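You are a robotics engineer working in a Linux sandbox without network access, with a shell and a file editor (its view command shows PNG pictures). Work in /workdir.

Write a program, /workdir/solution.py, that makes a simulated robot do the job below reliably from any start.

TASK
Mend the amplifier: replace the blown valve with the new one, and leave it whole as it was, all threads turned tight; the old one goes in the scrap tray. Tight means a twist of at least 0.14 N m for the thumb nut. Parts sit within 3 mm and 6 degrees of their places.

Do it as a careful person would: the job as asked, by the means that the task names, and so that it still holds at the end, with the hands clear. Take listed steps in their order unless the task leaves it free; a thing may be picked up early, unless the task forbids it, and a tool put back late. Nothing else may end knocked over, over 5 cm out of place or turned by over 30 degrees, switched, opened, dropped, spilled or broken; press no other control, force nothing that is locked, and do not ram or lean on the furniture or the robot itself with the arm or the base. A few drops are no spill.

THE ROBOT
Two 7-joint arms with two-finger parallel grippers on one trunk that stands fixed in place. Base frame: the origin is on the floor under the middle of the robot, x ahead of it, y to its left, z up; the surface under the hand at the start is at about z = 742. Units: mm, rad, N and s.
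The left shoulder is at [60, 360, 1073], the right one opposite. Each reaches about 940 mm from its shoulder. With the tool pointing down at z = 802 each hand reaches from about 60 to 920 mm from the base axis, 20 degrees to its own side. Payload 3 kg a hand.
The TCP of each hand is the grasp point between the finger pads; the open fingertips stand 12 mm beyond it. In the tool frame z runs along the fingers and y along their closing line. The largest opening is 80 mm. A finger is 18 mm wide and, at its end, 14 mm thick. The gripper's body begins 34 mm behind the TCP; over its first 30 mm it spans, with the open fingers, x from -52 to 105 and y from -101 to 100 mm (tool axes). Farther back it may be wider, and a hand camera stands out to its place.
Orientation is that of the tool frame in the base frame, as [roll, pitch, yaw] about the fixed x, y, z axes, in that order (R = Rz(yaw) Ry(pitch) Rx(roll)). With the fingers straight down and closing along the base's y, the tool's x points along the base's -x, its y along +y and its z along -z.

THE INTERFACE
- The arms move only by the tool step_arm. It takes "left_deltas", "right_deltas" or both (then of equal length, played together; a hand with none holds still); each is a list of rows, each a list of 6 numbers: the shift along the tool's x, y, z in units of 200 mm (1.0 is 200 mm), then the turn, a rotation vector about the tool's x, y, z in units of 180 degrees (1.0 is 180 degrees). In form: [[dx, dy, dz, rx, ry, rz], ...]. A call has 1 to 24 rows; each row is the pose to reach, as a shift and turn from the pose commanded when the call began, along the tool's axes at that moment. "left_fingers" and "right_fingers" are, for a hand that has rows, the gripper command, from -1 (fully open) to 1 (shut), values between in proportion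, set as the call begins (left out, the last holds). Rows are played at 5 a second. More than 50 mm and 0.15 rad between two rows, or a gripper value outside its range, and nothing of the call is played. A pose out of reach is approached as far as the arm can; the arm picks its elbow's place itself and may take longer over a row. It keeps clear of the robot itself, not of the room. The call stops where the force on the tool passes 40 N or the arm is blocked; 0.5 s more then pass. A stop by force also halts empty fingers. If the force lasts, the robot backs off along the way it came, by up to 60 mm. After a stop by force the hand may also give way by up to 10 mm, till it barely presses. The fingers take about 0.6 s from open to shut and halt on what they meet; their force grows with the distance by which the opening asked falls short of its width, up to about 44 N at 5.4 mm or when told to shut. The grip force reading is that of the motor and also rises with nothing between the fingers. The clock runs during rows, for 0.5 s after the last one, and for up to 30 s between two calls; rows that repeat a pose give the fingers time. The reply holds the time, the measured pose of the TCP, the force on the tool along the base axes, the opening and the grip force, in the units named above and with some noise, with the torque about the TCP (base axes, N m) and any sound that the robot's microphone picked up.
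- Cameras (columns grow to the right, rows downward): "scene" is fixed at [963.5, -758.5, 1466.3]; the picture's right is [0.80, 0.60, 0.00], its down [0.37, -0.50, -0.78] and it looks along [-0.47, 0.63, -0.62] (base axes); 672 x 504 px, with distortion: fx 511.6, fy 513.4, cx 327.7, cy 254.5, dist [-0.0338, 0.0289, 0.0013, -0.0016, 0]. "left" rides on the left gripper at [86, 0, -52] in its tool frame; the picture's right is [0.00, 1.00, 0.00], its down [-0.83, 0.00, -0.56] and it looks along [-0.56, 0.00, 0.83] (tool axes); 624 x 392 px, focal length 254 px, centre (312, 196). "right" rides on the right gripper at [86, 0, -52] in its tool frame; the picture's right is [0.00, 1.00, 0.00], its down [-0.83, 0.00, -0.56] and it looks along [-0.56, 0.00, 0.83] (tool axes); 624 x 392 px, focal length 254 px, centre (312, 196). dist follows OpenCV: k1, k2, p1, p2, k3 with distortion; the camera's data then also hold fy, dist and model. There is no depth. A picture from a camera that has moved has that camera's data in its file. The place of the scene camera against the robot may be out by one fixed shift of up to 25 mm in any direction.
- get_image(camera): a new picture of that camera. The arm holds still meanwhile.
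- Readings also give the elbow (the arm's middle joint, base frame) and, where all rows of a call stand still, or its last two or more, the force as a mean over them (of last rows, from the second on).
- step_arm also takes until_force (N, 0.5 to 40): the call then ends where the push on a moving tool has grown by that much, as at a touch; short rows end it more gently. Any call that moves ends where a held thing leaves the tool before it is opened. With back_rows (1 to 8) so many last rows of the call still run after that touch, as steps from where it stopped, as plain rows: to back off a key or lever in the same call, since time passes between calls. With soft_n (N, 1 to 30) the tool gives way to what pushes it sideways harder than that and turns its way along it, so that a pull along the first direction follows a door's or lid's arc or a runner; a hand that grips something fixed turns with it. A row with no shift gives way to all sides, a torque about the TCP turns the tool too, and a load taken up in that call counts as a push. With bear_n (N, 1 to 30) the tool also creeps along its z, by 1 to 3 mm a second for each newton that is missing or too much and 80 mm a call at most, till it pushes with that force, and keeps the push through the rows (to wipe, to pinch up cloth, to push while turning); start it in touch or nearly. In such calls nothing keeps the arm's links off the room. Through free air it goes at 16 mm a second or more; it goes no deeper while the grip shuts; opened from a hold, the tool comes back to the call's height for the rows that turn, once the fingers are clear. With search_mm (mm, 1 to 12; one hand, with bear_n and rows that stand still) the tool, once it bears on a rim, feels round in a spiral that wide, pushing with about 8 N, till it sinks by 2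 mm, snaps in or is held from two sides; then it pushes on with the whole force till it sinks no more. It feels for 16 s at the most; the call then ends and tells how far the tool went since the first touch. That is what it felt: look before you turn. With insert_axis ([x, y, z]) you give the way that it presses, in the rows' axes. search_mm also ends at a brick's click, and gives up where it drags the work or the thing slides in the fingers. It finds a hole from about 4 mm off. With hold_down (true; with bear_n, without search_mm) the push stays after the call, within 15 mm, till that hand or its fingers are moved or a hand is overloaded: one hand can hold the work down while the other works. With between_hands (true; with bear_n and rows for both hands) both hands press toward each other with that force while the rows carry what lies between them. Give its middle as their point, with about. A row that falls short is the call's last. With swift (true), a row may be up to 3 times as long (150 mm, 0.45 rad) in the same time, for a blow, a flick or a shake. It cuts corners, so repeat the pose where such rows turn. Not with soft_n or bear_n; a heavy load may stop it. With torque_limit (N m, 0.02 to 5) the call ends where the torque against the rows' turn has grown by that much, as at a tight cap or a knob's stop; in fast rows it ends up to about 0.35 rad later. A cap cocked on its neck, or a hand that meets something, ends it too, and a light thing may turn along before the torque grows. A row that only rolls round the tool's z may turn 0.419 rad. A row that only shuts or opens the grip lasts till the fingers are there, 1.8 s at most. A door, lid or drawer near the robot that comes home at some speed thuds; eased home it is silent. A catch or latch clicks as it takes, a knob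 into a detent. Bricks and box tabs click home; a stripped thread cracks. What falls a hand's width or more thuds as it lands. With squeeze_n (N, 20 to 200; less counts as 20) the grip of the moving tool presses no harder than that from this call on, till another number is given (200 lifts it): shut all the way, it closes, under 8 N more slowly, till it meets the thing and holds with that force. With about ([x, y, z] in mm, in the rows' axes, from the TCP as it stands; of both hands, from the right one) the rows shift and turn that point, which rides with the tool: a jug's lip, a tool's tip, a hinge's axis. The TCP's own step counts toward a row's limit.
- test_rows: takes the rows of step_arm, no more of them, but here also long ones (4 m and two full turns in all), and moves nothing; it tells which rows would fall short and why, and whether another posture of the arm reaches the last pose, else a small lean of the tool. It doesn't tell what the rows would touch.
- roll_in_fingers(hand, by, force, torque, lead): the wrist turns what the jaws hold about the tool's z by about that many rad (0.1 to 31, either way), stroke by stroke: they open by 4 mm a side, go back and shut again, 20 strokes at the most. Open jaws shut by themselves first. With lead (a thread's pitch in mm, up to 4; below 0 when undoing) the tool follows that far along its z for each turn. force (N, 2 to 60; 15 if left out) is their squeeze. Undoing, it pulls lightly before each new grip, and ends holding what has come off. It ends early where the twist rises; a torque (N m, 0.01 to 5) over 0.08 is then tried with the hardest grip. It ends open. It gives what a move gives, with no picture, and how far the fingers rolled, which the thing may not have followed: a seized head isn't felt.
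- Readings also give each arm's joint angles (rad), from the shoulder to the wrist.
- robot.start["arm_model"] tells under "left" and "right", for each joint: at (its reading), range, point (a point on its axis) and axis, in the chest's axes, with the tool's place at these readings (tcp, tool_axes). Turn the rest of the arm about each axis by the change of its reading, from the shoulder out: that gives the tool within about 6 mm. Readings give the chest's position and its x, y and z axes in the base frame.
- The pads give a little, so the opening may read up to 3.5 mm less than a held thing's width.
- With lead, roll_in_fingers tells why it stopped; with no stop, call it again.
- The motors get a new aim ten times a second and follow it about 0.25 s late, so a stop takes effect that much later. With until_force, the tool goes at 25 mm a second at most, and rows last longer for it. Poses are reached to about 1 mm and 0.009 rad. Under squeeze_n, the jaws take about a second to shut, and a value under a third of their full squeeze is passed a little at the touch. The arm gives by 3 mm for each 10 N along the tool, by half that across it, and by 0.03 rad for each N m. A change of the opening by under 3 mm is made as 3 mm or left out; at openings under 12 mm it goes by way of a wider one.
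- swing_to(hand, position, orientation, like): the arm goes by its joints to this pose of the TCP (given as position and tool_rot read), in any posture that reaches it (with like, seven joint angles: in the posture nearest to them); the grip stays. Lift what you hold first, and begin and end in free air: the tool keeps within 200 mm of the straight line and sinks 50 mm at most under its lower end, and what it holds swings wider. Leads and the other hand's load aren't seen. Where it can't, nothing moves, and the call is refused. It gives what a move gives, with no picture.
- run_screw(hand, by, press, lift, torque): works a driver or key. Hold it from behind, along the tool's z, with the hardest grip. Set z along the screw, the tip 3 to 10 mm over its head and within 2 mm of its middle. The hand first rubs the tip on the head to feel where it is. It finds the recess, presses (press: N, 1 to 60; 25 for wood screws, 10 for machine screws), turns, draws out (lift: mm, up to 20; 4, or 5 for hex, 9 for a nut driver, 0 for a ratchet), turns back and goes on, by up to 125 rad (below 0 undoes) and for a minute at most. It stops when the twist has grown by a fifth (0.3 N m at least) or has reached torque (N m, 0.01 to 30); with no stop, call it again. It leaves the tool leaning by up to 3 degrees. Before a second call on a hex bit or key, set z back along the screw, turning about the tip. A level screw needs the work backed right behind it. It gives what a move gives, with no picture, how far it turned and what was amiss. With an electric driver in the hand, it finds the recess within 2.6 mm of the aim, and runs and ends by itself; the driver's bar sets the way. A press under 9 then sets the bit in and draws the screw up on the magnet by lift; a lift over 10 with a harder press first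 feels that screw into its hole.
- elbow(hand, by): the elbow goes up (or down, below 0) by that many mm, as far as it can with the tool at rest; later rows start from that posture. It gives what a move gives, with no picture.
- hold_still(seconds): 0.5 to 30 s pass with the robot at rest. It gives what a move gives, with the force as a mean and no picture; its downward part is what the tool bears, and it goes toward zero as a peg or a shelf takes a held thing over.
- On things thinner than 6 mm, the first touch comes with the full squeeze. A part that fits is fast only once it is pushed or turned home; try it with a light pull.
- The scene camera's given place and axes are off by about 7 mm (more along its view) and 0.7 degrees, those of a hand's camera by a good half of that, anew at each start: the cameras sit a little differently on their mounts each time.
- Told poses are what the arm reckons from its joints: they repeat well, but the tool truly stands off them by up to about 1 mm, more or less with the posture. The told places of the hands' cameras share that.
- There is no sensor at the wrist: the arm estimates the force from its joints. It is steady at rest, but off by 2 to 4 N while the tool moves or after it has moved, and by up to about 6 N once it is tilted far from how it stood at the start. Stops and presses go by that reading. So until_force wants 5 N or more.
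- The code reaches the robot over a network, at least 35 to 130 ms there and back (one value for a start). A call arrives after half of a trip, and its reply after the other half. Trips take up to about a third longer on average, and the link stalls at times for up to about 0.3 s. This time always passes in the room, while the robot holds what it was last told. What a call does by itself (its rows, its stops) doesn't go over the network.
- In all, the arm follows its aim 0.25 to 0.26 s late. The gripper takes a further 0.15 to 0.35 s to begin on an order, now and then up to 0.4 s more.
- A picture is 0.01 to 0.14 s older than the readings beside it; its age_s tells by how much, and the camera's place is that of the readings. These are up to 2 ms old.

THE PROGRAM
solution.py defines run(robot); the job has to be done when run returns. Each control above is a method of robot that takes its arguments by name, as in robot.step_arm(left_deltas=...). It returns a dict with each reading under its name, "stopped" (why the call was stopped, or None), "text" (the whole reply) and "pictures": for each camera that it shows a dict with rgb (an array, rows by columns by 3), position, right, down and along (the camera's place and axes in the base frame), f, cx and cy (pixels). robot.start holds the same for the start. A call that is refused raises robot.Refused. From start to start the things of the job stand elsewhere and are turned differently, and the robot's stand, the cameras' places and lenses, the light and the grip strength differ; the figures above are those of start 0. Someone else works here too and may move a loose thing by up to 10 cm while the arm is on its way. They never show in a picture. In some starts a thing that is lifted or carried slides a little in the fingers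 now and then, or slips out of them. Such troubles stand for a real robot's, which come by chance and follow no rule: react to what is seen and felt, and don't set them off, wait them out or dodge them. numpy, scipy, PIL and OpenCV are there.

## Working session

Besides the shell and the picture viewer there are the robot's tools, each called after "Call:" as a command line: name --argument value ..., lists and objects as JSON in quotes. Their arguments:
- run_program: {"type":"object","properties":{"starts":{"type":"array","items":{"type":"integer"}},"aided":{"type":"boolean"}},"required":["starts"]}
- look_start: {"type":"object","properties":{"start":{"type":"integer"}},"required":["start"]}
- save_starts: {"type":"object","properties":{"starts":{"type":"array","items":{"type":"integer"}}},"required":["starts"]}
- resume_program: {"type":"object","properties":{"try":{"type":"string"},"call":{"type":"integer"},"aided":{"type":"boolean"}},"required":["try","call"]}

Start 0 reads:
clock: 0.0
left_position: [581.7, 198.1, 1111.2]
left_tool_rot: [-3.142, 0.0, 3.141]
left_force: [0.0, 0.0, 0.0]
left_wrist_torque: [0.0, 0.0, 0.0]
left_grip_width: 79.9
left_finger_force: 0.1
left_joint angles: [0.216, -0.031, 0.084, 2.002, 0.003, 1.173, 0.3]
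left_elbow: [128.9, 337.9, 1391.0]
right_position: [510.9, -263.2, 1090.8]
right_tool_rot: [-3.14, 0.0, -3.141]
right_force: [0.0, 0.0, 0.0]
right_wrist_torque: [0.0, 0.0, 0.0]
right_grip_width: 79.9
right_finger_force: 0.1
right_joint angles: [0.113, -0.276, 0.091, 2.32, 0.026, 1.098, 0.19]
right_elbow: [51.9, -353.1, 1399.1]
chest position: [-0.1, -0.1, 1072.8]
chest axes: [[1.0, 0.0004, 0.0], [-0.0004, 1.0, 0.0], [0.0, 0.0, 1.0]]
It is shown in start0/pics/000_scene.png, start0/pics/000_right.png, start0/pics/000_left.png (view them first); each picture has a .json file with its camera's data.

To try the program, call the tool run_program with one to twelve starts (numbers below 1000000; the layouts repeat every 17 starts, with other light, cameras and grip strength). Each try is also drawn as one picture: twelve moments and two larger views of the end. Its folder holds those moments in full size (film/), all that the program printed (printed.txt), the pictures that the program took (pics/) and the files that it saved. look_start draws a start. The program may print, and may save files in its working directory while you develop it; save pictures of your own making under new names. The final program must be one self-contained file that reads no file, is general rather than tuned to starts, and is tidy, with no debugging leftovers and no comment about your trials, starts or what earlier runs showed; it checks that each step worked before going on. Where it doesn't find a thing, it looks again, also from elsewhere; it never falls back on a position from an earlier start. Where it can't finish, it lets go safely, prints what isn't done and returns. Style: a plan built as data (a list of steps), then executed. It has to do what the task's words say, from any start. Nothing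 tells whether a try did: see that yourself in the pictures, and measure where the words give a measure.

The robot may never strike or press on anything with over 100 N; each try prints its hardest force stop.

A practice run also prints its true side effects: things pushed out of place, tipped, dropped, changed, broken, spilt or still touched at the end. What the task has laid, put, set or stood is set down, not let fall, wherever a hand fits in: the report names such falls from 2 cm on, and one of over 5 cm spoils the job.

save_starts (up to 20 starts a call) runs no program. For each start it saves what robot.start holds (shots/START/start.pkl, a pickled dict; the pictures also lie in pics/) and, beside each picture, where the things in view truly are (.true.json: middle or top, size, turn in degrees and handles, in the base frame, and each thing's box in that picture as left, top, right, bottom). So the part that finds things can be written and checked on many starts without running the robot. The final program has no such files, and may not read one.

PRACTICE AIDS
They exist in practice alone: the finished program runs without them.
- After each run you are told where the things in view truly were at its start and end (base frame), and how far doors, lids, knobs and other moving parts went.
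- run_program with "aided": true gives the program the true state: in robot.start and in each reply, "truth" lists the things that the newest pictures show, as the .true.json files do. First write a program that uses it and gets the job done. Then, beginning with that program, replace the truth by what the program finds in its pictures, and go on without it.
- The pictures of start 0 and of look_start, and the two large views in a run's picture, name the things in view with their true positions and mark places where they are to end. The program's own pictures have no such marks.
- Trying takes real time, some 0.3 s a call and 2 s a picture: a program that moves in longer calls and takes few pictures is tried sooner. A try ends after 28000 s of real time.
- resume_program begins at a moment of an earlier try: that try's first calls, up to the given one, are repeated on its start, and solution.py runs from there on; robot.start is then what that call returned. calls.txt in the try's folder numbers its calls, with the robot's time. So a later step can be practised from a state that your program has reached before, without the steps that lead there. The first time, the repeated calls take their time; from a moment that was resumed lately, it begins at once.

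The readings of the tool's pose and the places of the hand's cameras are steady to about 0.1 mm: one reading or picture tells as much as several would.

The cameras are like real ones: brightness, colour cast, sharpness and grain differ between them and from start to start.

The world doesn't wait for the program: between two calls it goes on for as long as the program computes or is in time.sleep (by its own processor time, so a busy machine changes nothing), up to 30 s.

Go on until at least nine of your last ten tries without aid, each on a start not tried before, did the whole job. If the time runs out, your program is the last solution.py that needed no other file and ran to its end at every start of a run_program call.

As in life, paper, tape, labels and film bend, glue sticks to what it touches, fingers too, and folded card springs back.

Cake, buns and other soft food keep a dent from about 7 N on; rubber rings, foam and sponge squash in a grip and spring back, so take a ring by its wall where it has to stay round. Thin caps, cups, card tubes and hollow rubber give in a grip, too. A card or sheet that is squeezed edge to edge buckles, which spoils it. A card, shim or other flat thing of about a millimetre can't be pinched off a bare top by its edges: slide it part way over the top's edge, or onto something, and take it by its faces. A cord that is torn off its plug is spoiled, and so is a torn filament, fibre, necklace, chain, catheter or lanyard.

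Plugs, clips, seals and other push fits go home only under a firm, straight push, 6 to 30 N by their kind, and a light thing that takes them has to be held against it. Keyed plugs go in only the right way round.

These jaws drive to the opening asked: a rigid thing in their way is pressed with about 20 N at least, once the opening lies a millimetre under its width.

```bash
cd /workdir; ls -laR . | head -50; cat start0/pics/*.json; nproc; python3 -c "import sys, numpy, scipy, cv2; print(sys.version, numpy.__version__, scipy.__version__, cv2.__version__)"
```

```text
.:
total 16
drwxr-xr-x  4 agent agent 4096 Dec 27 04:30 .
drwxr-xr-x 22 root  root  4096 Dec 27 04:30 ..
drwxr-xr-x  2 agent agent 4096 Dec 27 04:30 pics
drwxr-xr-x  3 agent agent 4096 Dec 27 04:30 start0

./pics:
total 8
drwxr-xr-x 2 agent agent 4096 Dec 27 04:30 .
drwxr-xr-x 4 agent agent 4096 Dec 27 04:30 ..

./start0:
total 12
drwxr-xr-x 3 agent agent 4096 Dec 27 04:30 .
drwxr-xr-x 4 agent agent 4096 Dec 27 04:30 ..
drwxr-xr-x 2 agent agent 4096 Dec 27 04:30 pics

./start0/pics:
total 1248
drwxr-xr-x 2 agent agent   4096 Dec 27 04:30 .
drwxr-xr-x 3 agent agent   4096 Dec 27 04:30 ..
-rw-r--r-- 1 agent agent    194 Jan  1  1970 000_left.json
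-rw-r--r-- 1 agent agent 351596 Jan  1  1970 000_left.png
-rw-r--r-- 1 agent agent    195 Jan  1  1970 000_right.json
-rw-r--r-- 1 agent agent 368536 Jan  1  1970 000_right.png
-rw-r--r-- 1 agent agent    274 Jan  1  1970 000_scene.json
-rw-r--r-- 1 agent agent 536137 Jan  1  1970 000_scene.png
{"position": [494.3, 197.4, 1163.9], "right": [0.0003, 1.0, -0.0007], "down": [0.8274, 0.0001, 0.5616], "along": [0.5616, -0.0008, -0.8274], "f": 253.5, "cx": 312.0, "cy": 196.0, "age_s": 0.021}{"position": [424.9, -263.5, 1142.4], "right": [0.0012, 1.0, -0.0023], "down": [0.8274, 0.0002, 0.5616], "along": [0.5616, -0.0026, -0.8274], "f": 253.5, "cx": 312.0, "cy": 196.0, "age_s": 0.044}{"position": [963.5, -758.5, 1466.3], "right": [0.7988, 0.6016, 0.0], "down": [0.374, -0.4966, -0.7833], "along": [-0.4712, 0.6257, -0.6217], "f": 511.6, "cx": 327.7, "cy": 254.5, "fy": 513.4, "dist": [-0.0338, 0.0289, 0.0013, -0.0016, 0], "model": "radial", "age_s": 0.077}2
3.13.15 (main, Aug  5 2026, 12:25:43) [GCC 15.3.0] 2.3.5 1.16.1 4.12.0
```

View /workdir/start0/pics/000_scene.png

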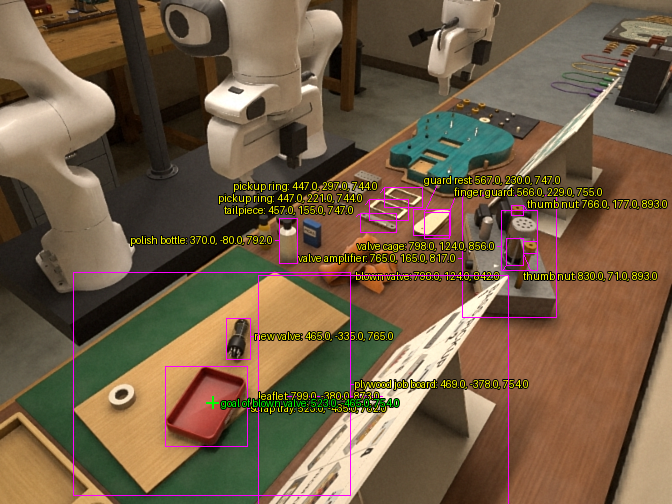

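View /workdir/start0/pics/000_right.png

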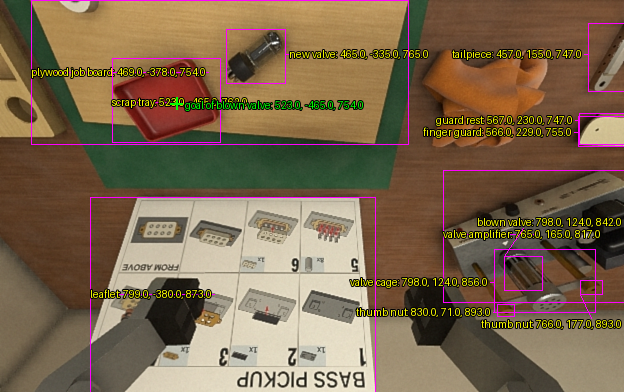

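View /workdir/start0/pics/000_left.png

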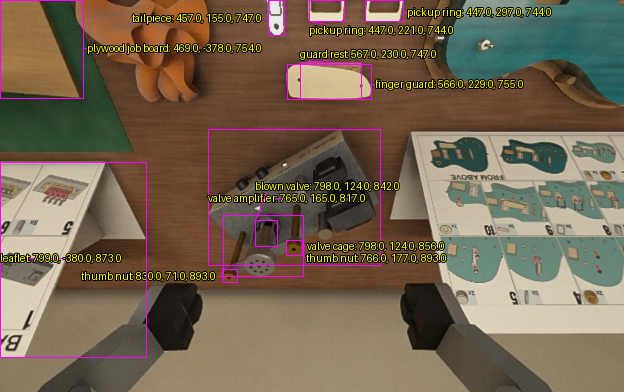

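Call:
save_starts --starts '[0,1,2,3,4,5,6,7,8,9,10,11,12,13,14,15,16]'

```text
shots/0: start.pkl, pics/000_scene.true.json, pics/000_right.true.json, pics/000_left.true.json
shots/1: start.pkl, pics/000_scene.true.json, pics/000_right.true.json, pics/000_left.true.json
shots/2: start.pkl, pics/000_scene.true.json, pics/000_right.true.json, pics/000_left.true.json
shots/3: start.pkl, pics/000_scene.true.json, pics/000_right.true.json, pics/000_left.true.json
shots/4: start.pkl, pics/000_scene.true.json, pics/000_right.true.json, pics/000_left.true.json
shots/5: start.pkl, pics/000_scene.true.json, pics/000_right.true.json, pics/000_left.true.json
shots/6: start.pkl, pics/000_scene.true.json, pics/000_right.true.json, pics/000_left.true.json
shots/7: start.pkl, pics/000_scene.true.json, pics/000_right.true.json, pics/000_left.true.json
shots/8: start.pkl, pics/000_scene.true.json, pics/000_right.true.json, pics/000_left.true.json
shots/9: start.pkl, pics/000_scene.true.json, pics/000_right.true.json, pics/000_left.true.json
shots/10: start.pkl, pics/000_scene.true.json, pics/000_right.true.json, pics/000_left.true.json
shots/11: start.pkl, pics/000_scene.true.json, pics/000_right.true.json, pics/000_left.true.json
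shots/12: start.pkl, pics/000_scene.true.json, pics/000_right.true.json, pics/000_left.true.json
shots/13: start.pkl, pics/000_scene.true.json, pics/000_right.true.json, pics/000_left.true.json
shots/14: start.pkl, pics/000_scene.true.json, pics/000_right.true.json, pics/000_left.true.json
shots/15: start.pkl, pics/000_scene.true.json, pics/000_right.true.json, pics/000_left.true.json
shots/16: start.pkl, pics/000_scene.true.json, pics/000_right.true.json, pics/000_left.true.json
```

```bash
cd /workdir; ls -R shots/0; cat shots/0/pics/000_scene.true.json; python3 -c "
import pickle
d=pickle.load(open('shots/0/start.pkl','rb'))
for k,v in d.items():
    if k=='pictures':
        for c,p in v.items(): print(c,{a:(b.shape if hasattr(b,'shape') else b) for a,b in p.items()})
    else: print(k,':',v)
"
```

```text
shots/0:
pics
start.pkl

shots/0/pics:
000_left.json
000_left.png
000_left.true.json
000_right.json
000_right.png
000_right.true.json
000_scene.json
000_scene.png
000_scene.true.json
{"time_s": 0.0, "things": [{"name": "valve amplifier", "centre": [765.0, 165.0, 817.0], "size": [280.0, 154.0, 154.0], "yaw": -59.0, "tilt": 0, "foot_top_z": [740.0, 893.0], "box": [462, 195, 556, 317]}, {"name": "valve cage", "centre": [798.0, 124.0, 856.0], "size": [146.0, 48.0, 96.0], "yaw": -59.0, "tilt": 0, "foot_top_z": [808.0, 904.0], "box": [501, 210, 537, 270]}, {"name": "new valve", "centre": [465.0, -335.0, 765.0], "size": [32.0, 32.0, 89.0], "yaw": -154.0, "tilt": 92, "foot_top_z": [744.0, 786.0], "box": [226, 318, 250, 359]}, {"name": "thumb nut", "centre": [766.0, 177.0, 893.0], "size": [22.0, 21.0, 13.0], "yaw": -59.0, "tilt": 0, "foot_top_z": [887.0, 900.0], "box": [511, 205, 523, 215]}, {"name": "thumb nut", "centre": [830.0, 71.0, 893.0], "size": [22.0, 21.0, 13.0],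 "yaw": -59.0, "tilt": 0, "foot_top_z": [887.0, 900.0], "box": [523, 241, 537, 253]}, {"name": "blown valve", "centre": [798.0, 124.0, 842.0], "size": [32.0, 32.0, 89.0], "yaw": -59.0, "tilt": 0, "foot_top_z": [797.0, 886.0], "box": [506, 238, 523, 265]}, {"name": "scrap tray", "top": [523.0, -465.0, 754.0], "size": [114.0, 79.0], "yaw": 107.0}, {"name": "finger guard", "centre": [566.0, 229.0, 755.0], "size": [125.0, 46.0, 3.0], "yaw": -90.0, "tilt": 0, "foot_top_z": [754.0, 757.0], "box": [413, 209, 450, 235]}, {"name": "plywood job board", "centre": [469.0, -378.0, 754.0], "size": [460.0, 210.0, 24.0], "yaw": -94.0, "tilt": 0, "foot_top_z": [742.0, 766.0], "box": [73, 272, 350, 495]}, {"name": "guard rest", "centre": [567.0, 230.0, 747.0], "size": [90.0, 50.0, 14.0], "yaw": -90.0, "tilt": 0, "foot_top_z": [740.0, 754.0], "box": [424, 212, 449, 238]}, {"name": "polish bottle", "centre": [370.0, -80.0, 792.0], "size": [36.0, 36.0, 104.0], "yaw": -90.0, "tilt": 0, "foot_top_z": [740.0, 844.0], "box": [279, 218, 297, 263]}, {"name": "tailpiece", "centre": [457.0, 155.0, 747.0], "size": [18.0, 101.0, 15.0], "yaw": -90.0, "tilt": 0, "foot_top_z": [740.0, 755.0], "box": [360, 213, 396, 232]}, {"name": "scrap tray", "centre": [523.0, -465.0, 762.0], "size": [120.0, 85.0, 24.0], "yaw": 107.0, "tilt": 0, "foot_top_z": [750.0, 774.0], "box": [165, 366, 247, 446]}, {"name": "pickup ring", "centre": [447.0, 221.0, 744.0], "size": [46.0, 89.0, 8.0], "yaw": -90.0, "tilt": 0, "foot_top_z": [740.0, 748.0], "box": [369, 199, 408, 220]}, {"name": "pickup ring", "centre": [447.0, 297.0, 744.0], "size": [46.0, 89.0, 8.0], "yaw": -90.0, "tilt": 0, "foot_top_z": [740.0, 748.0], "box": [384, 187, 422, 207]}, {"name": "leaflet", "centre": [799.0, -380.0, 873.0], "size": [420.0, 193.0, 265.0],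 "yaw": -90.0, "tilt": 0, "foot_top_z": [740.0, 1005.0], "box": [258, 275, 508, 518]}]}stopped : None
text : clock: 0.0
left_position: [581.7, 198.1, 1111.2]
left_tool_rot: [-3.142, 0.0, 3.141]
left_force: [0.0, 0.0, 0.0]
left_wrist_torque: [0.0, 0.0, 0.0]
left_grip_width: 79.9
left_finger_force: 0.1
left_joint angles: [0.216, -0.031, 0.084, 2.002, 0.003, 1.173, 0.3]
left_elbow: [128.9, 337.9, 1391.0]
right_position: [510.9, -263.2, 1090.8]
right_tool_rot: [-3.14, 0.0, -3.141]
right_force: [0.0, 0.0, 0.0]
right_wrist_torque: [0.0, 0.0, 0.0]
right_grip_width: 79.9
right_finger_force: 0.1
right_joint angles: [0.113, -0.276, 0.091, 2.32, 0.026, 1.098, 0.19]
right_elbow: [51.9, -353.1, 1399.1]
chest position: [-0.1, -0.1, 1072.8]
chest axes: [[1.0, 0.0004, 0.0], [-0.0004, 1.0, 0.0], [0.0, 0.0, 1.0]]
clock : 0.0
left_position : [581.7, 198.1, 1111.2]
left_tool_rot : [-3.142, 0.0, 3.141]
left_force : [0.0, 0.0, 0.0]
left_wrist_torque : [0.0, 0.0, 0.0]
left_grip_width : 79.9
left_finger_force : 0.1
left_joint angles : [0.216, -0.031, 0.084, 2.002, 0.003, 1.173, 0.3]
left_elbow : [128.9, 337.9, 1391.0]
right_position : [510.9, -263.2, 1090.8]
right_tool_rot : [-3.14, 0.0, -3.141]
right_force : [0.0, 0.0, 0.0]
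right_wrist_torque : [0.0, 0.0, 0.0]
right_grip_width : 79.9
right_finger_force : 0.1
right_joint angles : [0.113, -0.276, 0.091, 2.32, 0.026, 1.098, 0.19]
right_elbow : [51.9, -353.1, 1399.1]
chest position : [-0.1, -0.1, 1072.8]
chest axes : [[1.0, 0.0004, 0.0], [-0.0004, 1.0, 0.0], [0.0, 0.0, 1.0]]
scene {'position': (3,), 'right': (3,), 'down': (3,), 'along': (3,), 'f': 511.6, 'cx': 327.7, 'cy': 254.5, 'fy': 513.4, 'dist': (5,), 'model': 'radial', 'age_s': 0.077, 'rgb': (504, 672, 3)}
right {'position': (3,), 'right': (3,), 'down': (3,), 'along': (3,), 'f': 253.5, 'cx': 312.0, 'cy': 196.0, 'age_s': 0.044, 'rgb': (392, 624, 3)}
left {'position': (3,), 'right': (3,), 'down': (3,), 'along': (3,), 'f': 253.5, 'cx': 312.0, 'cy': 196.0, 'age_s': 0.021, 'rgb': (392, 624, 3)}
arm_model : {'left': {'at': [0.21712, -0.03159, 0.08343, 2.00137, 0.00314, 1.17216, 0.29967], 'range': [[-2.86234, 2.86234], [-1.72788, 1.72788], [-2.86234, 2.86234], [0.10472, 3.03687], [-2.86234, 2.86234], [-0.57596, 3.12414], [-3.64774, 2.07694]], 'point': [[60.0, 360.0, 0.0], [60.0, 360.0, 0.0], [50.3, 362.1, 315.8], [129.0, 337.7, 318.4], [497.7, 223.7, 245.3], [497.7, 223.7, 245.3], [581.7, 197.8, 138.2]], 'axis': [[0.0, 0.0, -1.0], [0.2154, 0.9765, 0.0], [0.0308, -0.0068, -0.9995], [0.296, 0.9552, 0.0026], [-0.8805, 0.2717, 0.3885], [0.2948, 0.9556, -0.0002], [0.0004, 0.0001, 1.0]], 'slides': [False, False, False, False, False, False, False], 'tcp': [581.7, 197.7, 38.2], 'tool_axes': [[-1.0, -0.0004, 0.0004], [-0.0004, 1.0, -0.0001], [-0.0004, -0.0001, -1.0]]}, 'right': {'at': [0.11414, -0.27524, 0.09146, 2.31884, 0.02635, 1.09816, 0.19059], 'range': [[-2.86234, 2.86234], [-1.72788, 1.72788], [-2.86234, 2.86234], [0.10472, 3.03687], [-2.86234, 2.86234], [-0.57596, 3.12414], [-3.64774, 2.07694]],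 'point': [[60.0, -360.0, 0.0], [60.0, -360.0, 0.0], [-25.3, -369.8, 304.1], [52.3, -353.3, 326.4], [424.5, -279.6, 224.7], [424.5, -279.6, 224.7], [510.8, -263.1, 117.6]], 'axis': [[0.0, 0.0, 1.0], [-0.1138, 0.9935, 0.0], [-0.2701, -0.0309, 0.9623], [-0.2007, 0.9793, -0.0248], [0.874, 0.1675, -0.4561], [-0.1889, 0.982, -0.0014], [-0.0007, -0.0015, -1.0]], 'slides': [False, False, False, False, False, False, False], 'tcp': [510.7, -263.3, 17.6], 'tool_axes': [[-1.0, 0.0004, 0.0007], [0.0004, 1.0, -0.0015], [-0.0007, -0.0015, -1.0]]}}
```

```bash
cd /workdir; cat > summ.py <<'E'
import json,pickle
for s in range(17):
    d=pickle.load(open(f'shots/{s}/start.pkl','rb'))
    print('==',s,'L',d['left_position'],d['left_tool_rot'],'R',d['right_position'],'chest',d['chest position'], 'scene',d['pictures']['scene']['position'], d['pictures']['left']['f'])
    seen=set()
    for c in ['scene','left','right']:
        for t in json.load(open(f'shots/{s}/pics/000_{c}.true.json'))['things']:
            k=(t['name'],tuple(t.get('centre',t.get('top'))))
            if k in seen: continue
            seen.add(k)
            if any(w in t['name'] for w in ['valve','nut','tray','board','leaflet']) and 'centre' in t:
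                print('  ',c,t['name'],t['centre'],t['size'],t['yaw'],t['tilt'],t['foot_top_z'])
E
python3 summ.py
```

```text
== 0 L [581.7, 198.1, 1111.2] [-3.142, 0.0, 3.141] R [510.9, -263.2, 1090.8] chest [-0.1, -0.1, 1072.8] scene [ 963.5 -758.5 1466.3] 253.5
   scene valve amplifier [765.0, 165.0, 817.0] [280.0, 154.0, 154.0] -59.0 0 [740.0, 893.0]
   scene valve cage [798.0, 124.0, 856.0] [146.0, 48.0, 96.0] -59.0 0 [808.0, 904.0]
   scene new valve [465.0, -335.0, 765.0] [32.0, 32.0, 89.0] -154.0 92 [744.0, 786.0]
   scene thumb nut [766.0, 177.0, 893.0] [22.0, 21.0, 13.0] -59.0 0 [887.0, 900.0]
   scene thumb nut [830.0, 71.0, 893.0] [22.0, 21.0, 13.0] -59.0 0 [887.0, 900.0]
   scene blown valve [798.0, 124.0, 842.0] [32.0, 32.0, 89.0] -59.0 0 [797.0, 886.0]
   scene plywood job board [469.0, -378.0, 754.0] [460.0, 210.0, 24.0] -94.0 0 [742.0, 766.0]
   scene scrap tray [523.0, -465.0, 762.0] [120.0, 85.0, 24.0] 107.0 0 [750.0, 774.0]
   scene leaflet [799.0, -380.0, 873.0] [420.0, 193.0, 265.0] -90.0 0 [740.0, 1005.0]
== 1 L [496.9, 196.2, 1149.8] [-3.141, 0.0, 3.141] R [635.8, -282.2, 1097.9] chest [0.2, -0.1, 1072.9] scene [ 781.7 -661.6 1481.4] 253.5
   scene valve amplifier [756.0, 161.0, 817.0] [280.0, 154.0, 154.0] -78.0 0 [740.0, 893.0]
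   scene valve cage [774.0, 111.0, 856.0] [146.0, 48.0, 96.0] -78.0 0 [808.0, 904.0]
   scene new valve [523.0, -326.0, 765.0] [32.0, 32.0, 89.0] -88.0 92 [744.0, 786.0]
   scene thumb nut [761.0, 172.0, 893.0] [22.0, 21.0, 13.0] -78.0 0 [887.0, 900.0]
   scene thumb nut [786.0, 51.0, 893.0] [22.0, 21.0, 13.0] -78.0 0 [887.0, 900.0]
   scene blown valve [774.0, 111.0, 842.0] [32.0, 32.0, 89.0] -78.0 0 [797.0, 886.0]
   scene leaflet [799.0, -280.0, 873.0] [420.0, 193.0, 265.0] -90.0 0 [740.0, 1005.0]
   scene plywood job board [437.0, -282.0, 754.0] [460.0, 210.0, 24.0] -95.0 0 [742.0, 766.0]
   scene scrap tray [410.0, -284.0, 762.0] [120.0, 85.0, 24.0] 31.0 0 [750.0, 774.0]
== 2 L [610.2, 159.9, 1092.4] [-3.141, 0.0, 3.142] R [468.1, -262.6, 1130.4] chest [-0.1, -0.2, 1072.9] scene [  23.8 -632.5 1432.2] 253.5
   scene valve amplifier [754.0, 33.0, 817.0] [280.0, 154.0, 154.0] -125.0 0 [740.0, 893.0]
   scene valve cage [730.0, -13.0, 856.0] [146.0, 48.0, 96.0] -125.0 0 [808.0, 904.0]
   scene new valve [419.0, -395.0, 765.0] [32.0, 32.0, 89.0] -30.0 92 [744.0, 786.0]
   scene thumb nut [765.0, 38.0, 893.0] [22.0, 21.0, 13.0] -125.0 0 [887.0, 900.0]
   scene thumb nut [695.0, -64.0, 893.0] [22.0, 21.0, 13.0] -125.0 0 [887.0, 900.0]
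   scene blown valve [730.0, -13.0, 842.0] [32.0, 32.0, 89.0] -125.0 0 [797.0, 886.0]
== 3 L [529.6, 256.0, 1166.5] [-3.141, -0.002, 3.142] R [554.6, -317.1, 1086.4] chest [0.2, 0.1, 1072.9] scene [ 716.3  367.8 1736.8] 253.5
   scene valve amplifier [793.0, 145.0, 817.0] [280.0, 154.0, 154.0] -116.0 0 [740.0, 893.0]
   scene valve cage [777.0, 95.0, 856.0] [146.0, 48.0, 96.0] -116.0 0 [808.0, 904.0]
   scene new valve [416.0, -618.0, 762.0] [32.0, 32.0, 89.0] -40.0 81 [738.0, 787.0]
   scene thumb nut [804.0, 151.0, 893.0] [22.0, 21.0, 13.0] -116.0 0 [887.0, 900.0]
   scene thumb nut [751.0, 39.0, 893.0] [22.0, 21.0, 13.0] -116.0 0 [887.0, 900.0]
   scene blown valve [777.0, 95.0, 842.0] [32.0, 32.0, 89.0] -116.0 0 [797.0, 886.0]
   scene scrap tray [461.0, -254.0, 762.0] [120.0, 85.0, 24.0] -2.0 0 [750.0, 774.0]
   scene leaflet [799.0, -380.0, 873.0] [420.0, 193.0, 265.0] -90.0 0 [740.0, 1005.0]
   scene plywood job board [422.0, -378.0, 754.0] [460.0, 210.0, 24.0] -90.0 0 [742.0, 766.0]
== 4 L [587.0, 328.1, 1112.4] [3.141, 0.0, -3.14] R [542.6, -233.4, 1189.3] chest [-0.1, -0.0, 1073.1] scene [ 400.3  969.3 1637.1] 253.5
   scene valve amplifier [785.0, 164.0, 817.0] [280.0, 154.0, 154.0] -80.0 0 [740.0, 893.0]
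   scene valve cage [801.0, 114.0, 856.0] [146.0, 48.0, 96.0] -80.0 0 [808.0, 904.0]
   scene new valve [432.0, -194.0, 765.0] [32.0, 32.0, 89.0] 53.0 92 [744.0, 786.0]
   scene thumb nut [790.0, 175.0, 893.0] [22.0, 21.0, 13.0] -80.0 0 [887.0, 900.0]
   scene thumb nut [812.0, 53.0, 893.0] [22.0, 21.0, 13.0] -80.0 0 [887.0, 900.0]
   scene blown valve [801.0, 114.0, 842.0] [32.0, 32.0, 89.0] -80.0 0 [797.0, 886.0]
   scene scrap tray [498.0, -317.0, 762.0] [120.0, 85.0, 24.0] -147.0 0 [750.0, 774.0]
   scene leaflet [799.0, -280.0, 873.0] [420.0, 193.0, 265.0] -90.0 0 [740.0, 1005.0]
== 5 L [494.6, 150.0, 1155.5] [3.138, 0.009, -3.14] R [484.9, -318.8, 1099.5] chest [-0.3, -0.0, 1073.1] scene [ 939.3 -715.7 1409.2] 253.5
   scene valve amplifier [747.0, 50.0, 817.0] [280.0, 154.0, 154.0] -111.0 0 [740.0, 893.0]
   scene valve cage [735.0, -1.0, 856.0] [146.0, 48.0, 96.0] -111.0 0 [808.0, 904.0]
   scene new valve [627.0, -413.0, 758.0] [32.0, 32.0, 89.0] -179.0 92 [734.0, 781.0]
   scene thumb nut [758.0, 57.0, 893.0] [22.0, 21.0, 13.0] -111.0 0 [887.0, 900.0]
   scene thumb nut [712.0, -58.0, 893.0] [22.0, 21.0, 13.0] -111.0 0 [887.0, 900.0]
   scene blown valve [735.0, -1.0, 842.0] [32.0, 32.0, 89.0] -111.0 0 [797.0, 886.0]
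   scene plywood job board [455.0, -382.0, 754.0] [460.0, 210.0, 24.0] -99.0 0 [742.0, 766.0]
   scene scrap tray [376.0, -387.0, 762.0] [120.0, 85.0, 24.0] 40.0 0 [750.0, 774.0]
   scene leaflet [799.0, -380.0, 873.0] [420.0, 193.0, 265.0] -90.0 0 [740.0, 1005.0]
== 6 L [584.4, 294.1, 1114.2] [3.141, -0.002, -3.14] R [507.7, -201.2, 1119.1] chest [-0.0, 0.1, 1073.1] scene [1003.2 -350.9 1606.7] 253.5
   scene valve amplifier [760.0, 212.0, 817.0] [280.0, 154.0, 154.0] -82.0 0 [740.0, 893.0]
   scene valve cage [774.0, 161.0, 856.0] [146.0, 48.0, 96.0] -82.0 0 [808.0, 904.0]
   scene new valve [582.0, -348.0, 762.0] [32.0, 32.0, 89.0] 77.0 82 [737.0, 787.0]
   scene thumb nut [765.0, 223.0, 893.0] [22.0, 21.0, 13.0] -82.0 0 [887.0, 900.0]
   scene thumb nut [782.0, 100.0, 893.0] [22.0, 21.0, 13.0] -82.0 0 [887.0, 900.0]
   scene blown valve [774.0, 161.0, 842.0] [32.0, 32.0, 89.0] -82.0 0 [797.0, 886.0]
   scene scrap tray [524.0, -178.0, 762.0] [120.0, 85.0, 24.0] -21.0 0 [750.0, 774.0]
   scene plywood job board [461.0, -317.0, 754.0] [460.0, 210.0, 24.0] -90.0 0 [742.0, 766.0]
== 7 L [484.9, -13.5, 1112.0] [3.141, 0.0, -3.14] R [396.0, -430.9, 1162.8] chest [0.0, 0.1, 1072.9] scene [ 342.9  370.6 1452.5] 253.5
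   scene valve amplifier [786.0, -107.0, 817.0] [280.0, 154.0, 154.0] -107.0 0 [740.0, 893.0]
   scene valve cage [778.0, -159.0, 856.0] [146.0, 48.0, 96.0] -107.0 0 [808.0, 904.0]
   scene new valve [373.0, -698.0, 765.0] [32.0, 32.0, 89.0] 114.0 92 [744.0, 786.0]
   scene thumb nut [796.0, -99.0, 893.0] [22.0, 21.0, 13.0] -107.0 0 [887.0, 900.0]
   scene thumb nut [760.0, -218.0, 893.0] [22.0, 21.0, 13.0] -107.0 0 [887.0, 900.0]
   scene blown valve [778.0, -159.0, 842.0] [32.0, 32.0, 89.0] -107.0 0 [797.0, 886.0]
== 8 L [595.8, 335.0, 1082.2] [-3.141, -0.002, 3.141] R [624.0, -279.8, 1093.2] chest [-0.1, 0.0, 1073.0] scene [ 896.1 -652.6 1410.9] 253.5
   scene valve amplifier [779.0, 173.0, 817.0] [280.0, 154.0, 154.0] -63.0 0 [740.0, 893.0]
   scene valve cage [809.0, 130.0, 856.0] [146.0, 48.0, 96.0] -63.0 0 [808.0, 904.0]
   scene new valve [489.0, -305.0, 765.0] [32.0, 32.0, 89.0] -145.0 92 [744.0, 786.0]
   scene thumb nut [781.0, 185.0, 893.0] [22.0, 21.0, 13.0] -63.0 0 [887.0, 900.0]
   scene thumb nut [838.0, 75.0, 893.0] [22.0, 21.0, 13.0] -63.0 0 [887.0, 900.0]
   scene blown valve [809.0, 130.0, 842.0] [32.0, 32.0, 89.0] -63.0 0 [797.0, 886.0]
   scene leaflet [799.0, -280.0, 873.0] [420.0, 193.0, 265.0] -90.0 0 [740.0, 1005.0]
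   scene scrap tray [575.0, -144.0, 759.0] [120.0, 85.0, 24.0] -95.0 6 [742.0, 776.0]
   scene plywood job board [433.0, -284.0, 754.0] [460.0, 210.0, 24.0] -93.0 0 [742.0, 766.0]
== 9 L [598.5, 112.9, 1171.1] [-3.14, 0.0, -3.138] R [467.3, -376.0, 1135.4] chest [-0.0, -0.1, 1073.1] scene [ 962.6  151.8 1612.8] 253.5
   scene valve amplifier [777.0, -51.0, 817.0] [280.0, 154.0, 154.0] -79.0 0 [740.0, 893.0]
   scene valve cage [794.0, -101.0, 856.0] [146.0, 48.0, 96.0] -79.0 0 [808.0, 904.0]
   scene new valve [473.0, -523.0, 765.0] [32.0, 32.0, 89.0] 81.0 92 [744.0, 786.0]
   scene thumb nut [782.0, -40.0, 893.0] [22.0, 21.0, 13.0] -79.0 0 [887.0, 900.0]
   scene thumb nut [805.0, -162.0, 893.0] [22.0, 21.0, 13.0] -79.0 0 [887.0, 900.0]
   scene blown valve [794.0, -101.0, 842.0] [32.0, 32.0, 89.0] -79.0 0 [797.0, 886.0]
   scene plywood job board [559.0, -535.0, 754.0] [460.0, 210.0, 24.0] -84.0 0 [742.0, 766.0]
== 10 L [433.2, 298.6, 1115.9] [-3.142, 0.002, 3.142] R [406.6, -56.0, 1095.4] chest [-0.0, -0.1, 1073.0] scene [ 958.4 -489.9 1460.4] 253.5
   scene valve amplifier [740.0, 276.0, 817.0] [280.0, 154.0, 154.0] -67.0 0 [740.0, 893.0]
   scene valve cage [766.0, 231.0, 856.0] [146.0, 48.0, 96.0] -67.0 0 [808.0, 904.0]
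   scene new valve [398.0, -292.0, 765.0] [32.0, 32.0, 89.0] 57.0 92 [744.0, 786.0]
   scene thumb nut [742.0, 288.0, 893.0] [22.0, 21.0, 13.0] -67.0 0 [887.0, 900.0]
   scene thumb nut [790.0, 174.0, 893.0] [22.0, 21.0, 13.0] -67.0 0 [887.0, 900.0]
   scene blown valve [766.0, 231.0, 842.0] [32.0, 32.0, 89.0] -67.0 0 [797.0, 886.0]
   scene scrap tray [359.0, -142.0, 762.0] [120.0, 85.0, 24.0] -136.0 0 [750.0, 774.0]
   scene plywood job board [428.0, -168.0, 754.0] [460.0, 210.0, 24.0] -87.0 0 [742.0, 766.0]
== 11 L [423.5, 568.9, 1099.3] [-3.141, -0.002, -3.141] R [393.9, -347.1, 1120.5] chest [-0.2, 0.2, 1073.0] scene [ 544.6  816.4 1594.3] 253.5
   scene valve amplifier [718.0, -27.0, 817.0] [280.0, 154.0, 154.0] -104.0 0 [740.0, 893.0]
   scene valve cage [713.0, -79.0, 856.0] [146.0, 48.0, 96.0] -104.0 0 [808.0, 904.0]
   scene new valve [474.0, -418.0, 765.0] [32.0, 32.0, 89.0] 144.0 92 [744.0, 786.0]
   scene thumb nut [727.0, -19.0, 893.0] [22.0, 21.0, 13.0] -104.0 0 [887.0, 900.0]
   scene thumb nut [698.0, -140.0, 893.0] [22.0, 21.0, 13.0] -104.0 0 [887.0, 900.0]
   scene blown valve [713.0, -79.0, 842.0] [32.0, 32.0, 89.0] -104.0 0 [797.0, 886.0]
   scene scrap tray [378.0, -432.0, 762.0] [120.0, 85.0, 24.0] -105.0 0 [750.0, 774.0]
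   scene plywood job board [422.0, -476.0, 754.0] [460.0, 210.0, 24.0] -95.0 0 [742.0, 766.0]
== 12 L [585.6, 62.8, 1183.6] [-3.142, 0.0, -3.14] R [489.7, -449.8, 1136.0] chest [0.1, 0.1, 1072.8] scene [ 852.8  525.1 1891.2] 253.5
   scene valve amplifier [716.0, -4.0, 817.0] [280.0, 154.0, 154.0] -87.0 0 [740.0, 893.0]
   scene valve cage [725.0, -55.0, 856.0] [146.0, 48.0, 96.0] -87.0 0 [808.0, 904.0]
   scene new valve [362.0, -706.0, 765.0] [32.0, 32.0, 89.0] -126.0 94 [742.0, 788.0]
   scene thumb nut [722.0, 7.0, 893.0] [22.0, 21.0, 13.0] -87.0 0 [887.0, 900.0]
   scene thumb nut [728.0, -117.0, 893.0] [22.0, 21.0, 13.0] -87.0 0 [887.0, 900.0]
   scene blown valve [725.0, -55.0, 842.0] [32.0, 32.0, 89.0] -87.0 0 [797.0, 886.0]
   scene plywood job board [451.0, -489.0, 754.0] [460.0, 210.0, 24.0] -88.0 0 [742.0, 766.0]
   scene scrap tray [572.0, -536.0, 761.0] [120.0, 85.0, 24.0] 14.0 6 [742.0, 779.0]
   scene leaflet [799.0, -480.0, 873.0] [420.0, 193.0, 265.0] -90.0 0 [740.0, 1005.0]
== 13 L [442.3, 533.4, 1182.1] [3.141, 0.0, 3.141] R [407.8, -401.8, 1142.5] chest [0.1, -0.0, 1072.9] scene [ 952.2 -938.  1494.2] 253.5
   scene valve amplifier [770.0, -71.0, 817.0] [280.0, 154.0, 154.0] -130.0 0 [740.0, 893.0]
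   scene valve cage [742.0, -115.0, 856.0] [146.0, 48.0, 96.0] -130.0 0 [808.0, 904.0]
   scene new valve [558.0, -619.0, 765.0] [32.0, 32.0, 89.0] 179.0 92 [744.0, 786.0]
   scene thumb nut [782.0, -68.0, 893.0] [22.0, 21.0, 13.0] -130.0 0 [887.0, 900.0]
   scene thumb nut [702.0, -163.0, 893.0] [22.0, 21.0, 13.0] -130.0 0 [887.0, 900.0]
   scene blown valve [742.0, -115.0, 842.0] [32.0, 32.0, 89.0] -130.0 0 [797.0, 886.0]
   scene plywood job board [497.0, -583.0, 754.0] [460.0, 210.0, 24.0] -86.0 0 [742.0, 766.0]
== 14 L [580.5, 94.7, 1107.5] [-3.141, 0.0, 3.141] R [436.4, -272.0, 1096.6] chest [-0.1, 0.2, 1073.1] scene [ 944.5 -747.6 1587.7] 253.5
   scene valve amplifier [747.0, -21.0, 817.0] [280.0, 154.0, 154.0] -94.0 0 [740.0, 893.0]
   scene valve cage [750.0, -73.0, 856.0] [146.0, 48.0, 96.0] -94.0 0 [808.0, 904.0]
   scene new valve [371.0, -578.0, 765.0] [32.0, 32.0, 89.0] -114.0 92 [744.0, 786.0]
   scene thumb nut [755.0, -11.0, 893.0] [22.0, 21.0, 13.0] -94.0 0 [887.0, 900.0]
   scene thumb nut [746.0, -135.0, 893.0] [22.0, 21.0, 13.0] -94.0 0 [887.0, 900.0]
   scene blown valve [750.0, -73.0, 842.0] [32.0, 32.0, 89.0] -94.0 0 [797.0, 886.0]
== 15 L [414.5, 333.8, 1127.3] [-3.142, 0.0, -3.14] R [649.7, -197.7, 1130.1] chest [0.0, -0.1, 1072.9] scene [ 930.9 1014.1 1583.1] 253.5
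   scene valve amplifier [722.0, 250.0, 817.0] [280.0, 154.0, 154.0] -87.0 0 [740.0, 893.0]
   scene valve cage [732.0, 199.0, 856.0] [146.0, 48.0, 96.0] -87.0 0 [808.0, 904.0]
   scene new valve [457.0, -120.0, 765.0] [32.0, 32.0, 89.0] -53.0 92 [744.0, 786.0]
   scene thumb nut [728.0, 261.0, 893.0] [22.0, 21.0, 13.0] -87.0 0 [887.0, 900.0]
   scene thumb nut [736.0, 137.0, 893.0] [22.0, 21.0, 13.0] -87.0 0 [887.0, 900.0]
   scene blown valve [732.0, 199.0, 842.0] [32.0, 32.0, 89.0] -87.0 0 [797.0, 886.0]
   scene leaflet [799.0, -180.0, 873.0] [420.0, 193.0, 265.0] -90.0 0 [740.0, 1005.0]
   scene scrap tray [513.0, -221.0, 762.0] [120.0, 85.0, 24.0] -175.0 0 [750.0, 774.0]
== 16 L [525.5, 427.7, 1179.8] [3.141, 0.0, 3.142] R [660.4, -125.8, 1145.0] chest [0.2, 0.1, 1073.0] scene [ 165.6 -651.9 1483. ] 253.5
   scene valve amplifier [815.0, 308.0, 817.0] [280.0, 154.0, 154.0] -44.0 0 [740.0, 893.0]
   scene valve cage [858.0, 277.0, 856.0] [146.0, 48.0, 96.0] -44.0 0 [808.0, 904.0]
   scene new valve [438.0, -82.0, 765.0] [32.0, 32.0, 89.0] -119.0 92 [744.0, 786.0]
   scene thumb nut [813.0, 320.0, 893.0] [22.0, 21.0, 13.0] -44.0 0 [887.0, 900.0]
   scene thumb nut [902.0, 235.0, 893.0] [22.0, 21.0, 13.0] -44.0 0 [887.0, 900.0]
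   scene blown valve [858.0, 277.0, 842.0] [32.0, 32.0, 89.0] -44.0 0 [797.0, 886.0]
   scene leaflet [849.0, -230.0, 873.0] [420.0, 193.0, 265.0] -90.0 0 [740.0, 1005.0]
   scene plywood job board [486.0, -235.0, 754.0] [460.0, 210.0, 24.0] -84.0 0 [742.0, 766.0]
```

```bash
cd /workdir; mkdir -p v; python3 -c "
from PIL import Image
for k,g in enumerate([range(0,6),range(6,12),range(12,17)]):
    W=Image.new('RGB',(672*3,504*2))
    for i,s in enumerate(g):
        W.paste(Image.open(f'shots/{s}/pics/000_scene.png'),(672*(i%3),504*(i//3)))
    W.save(f'v/scenes{k}.png')
"
```

```text
(no output)
```

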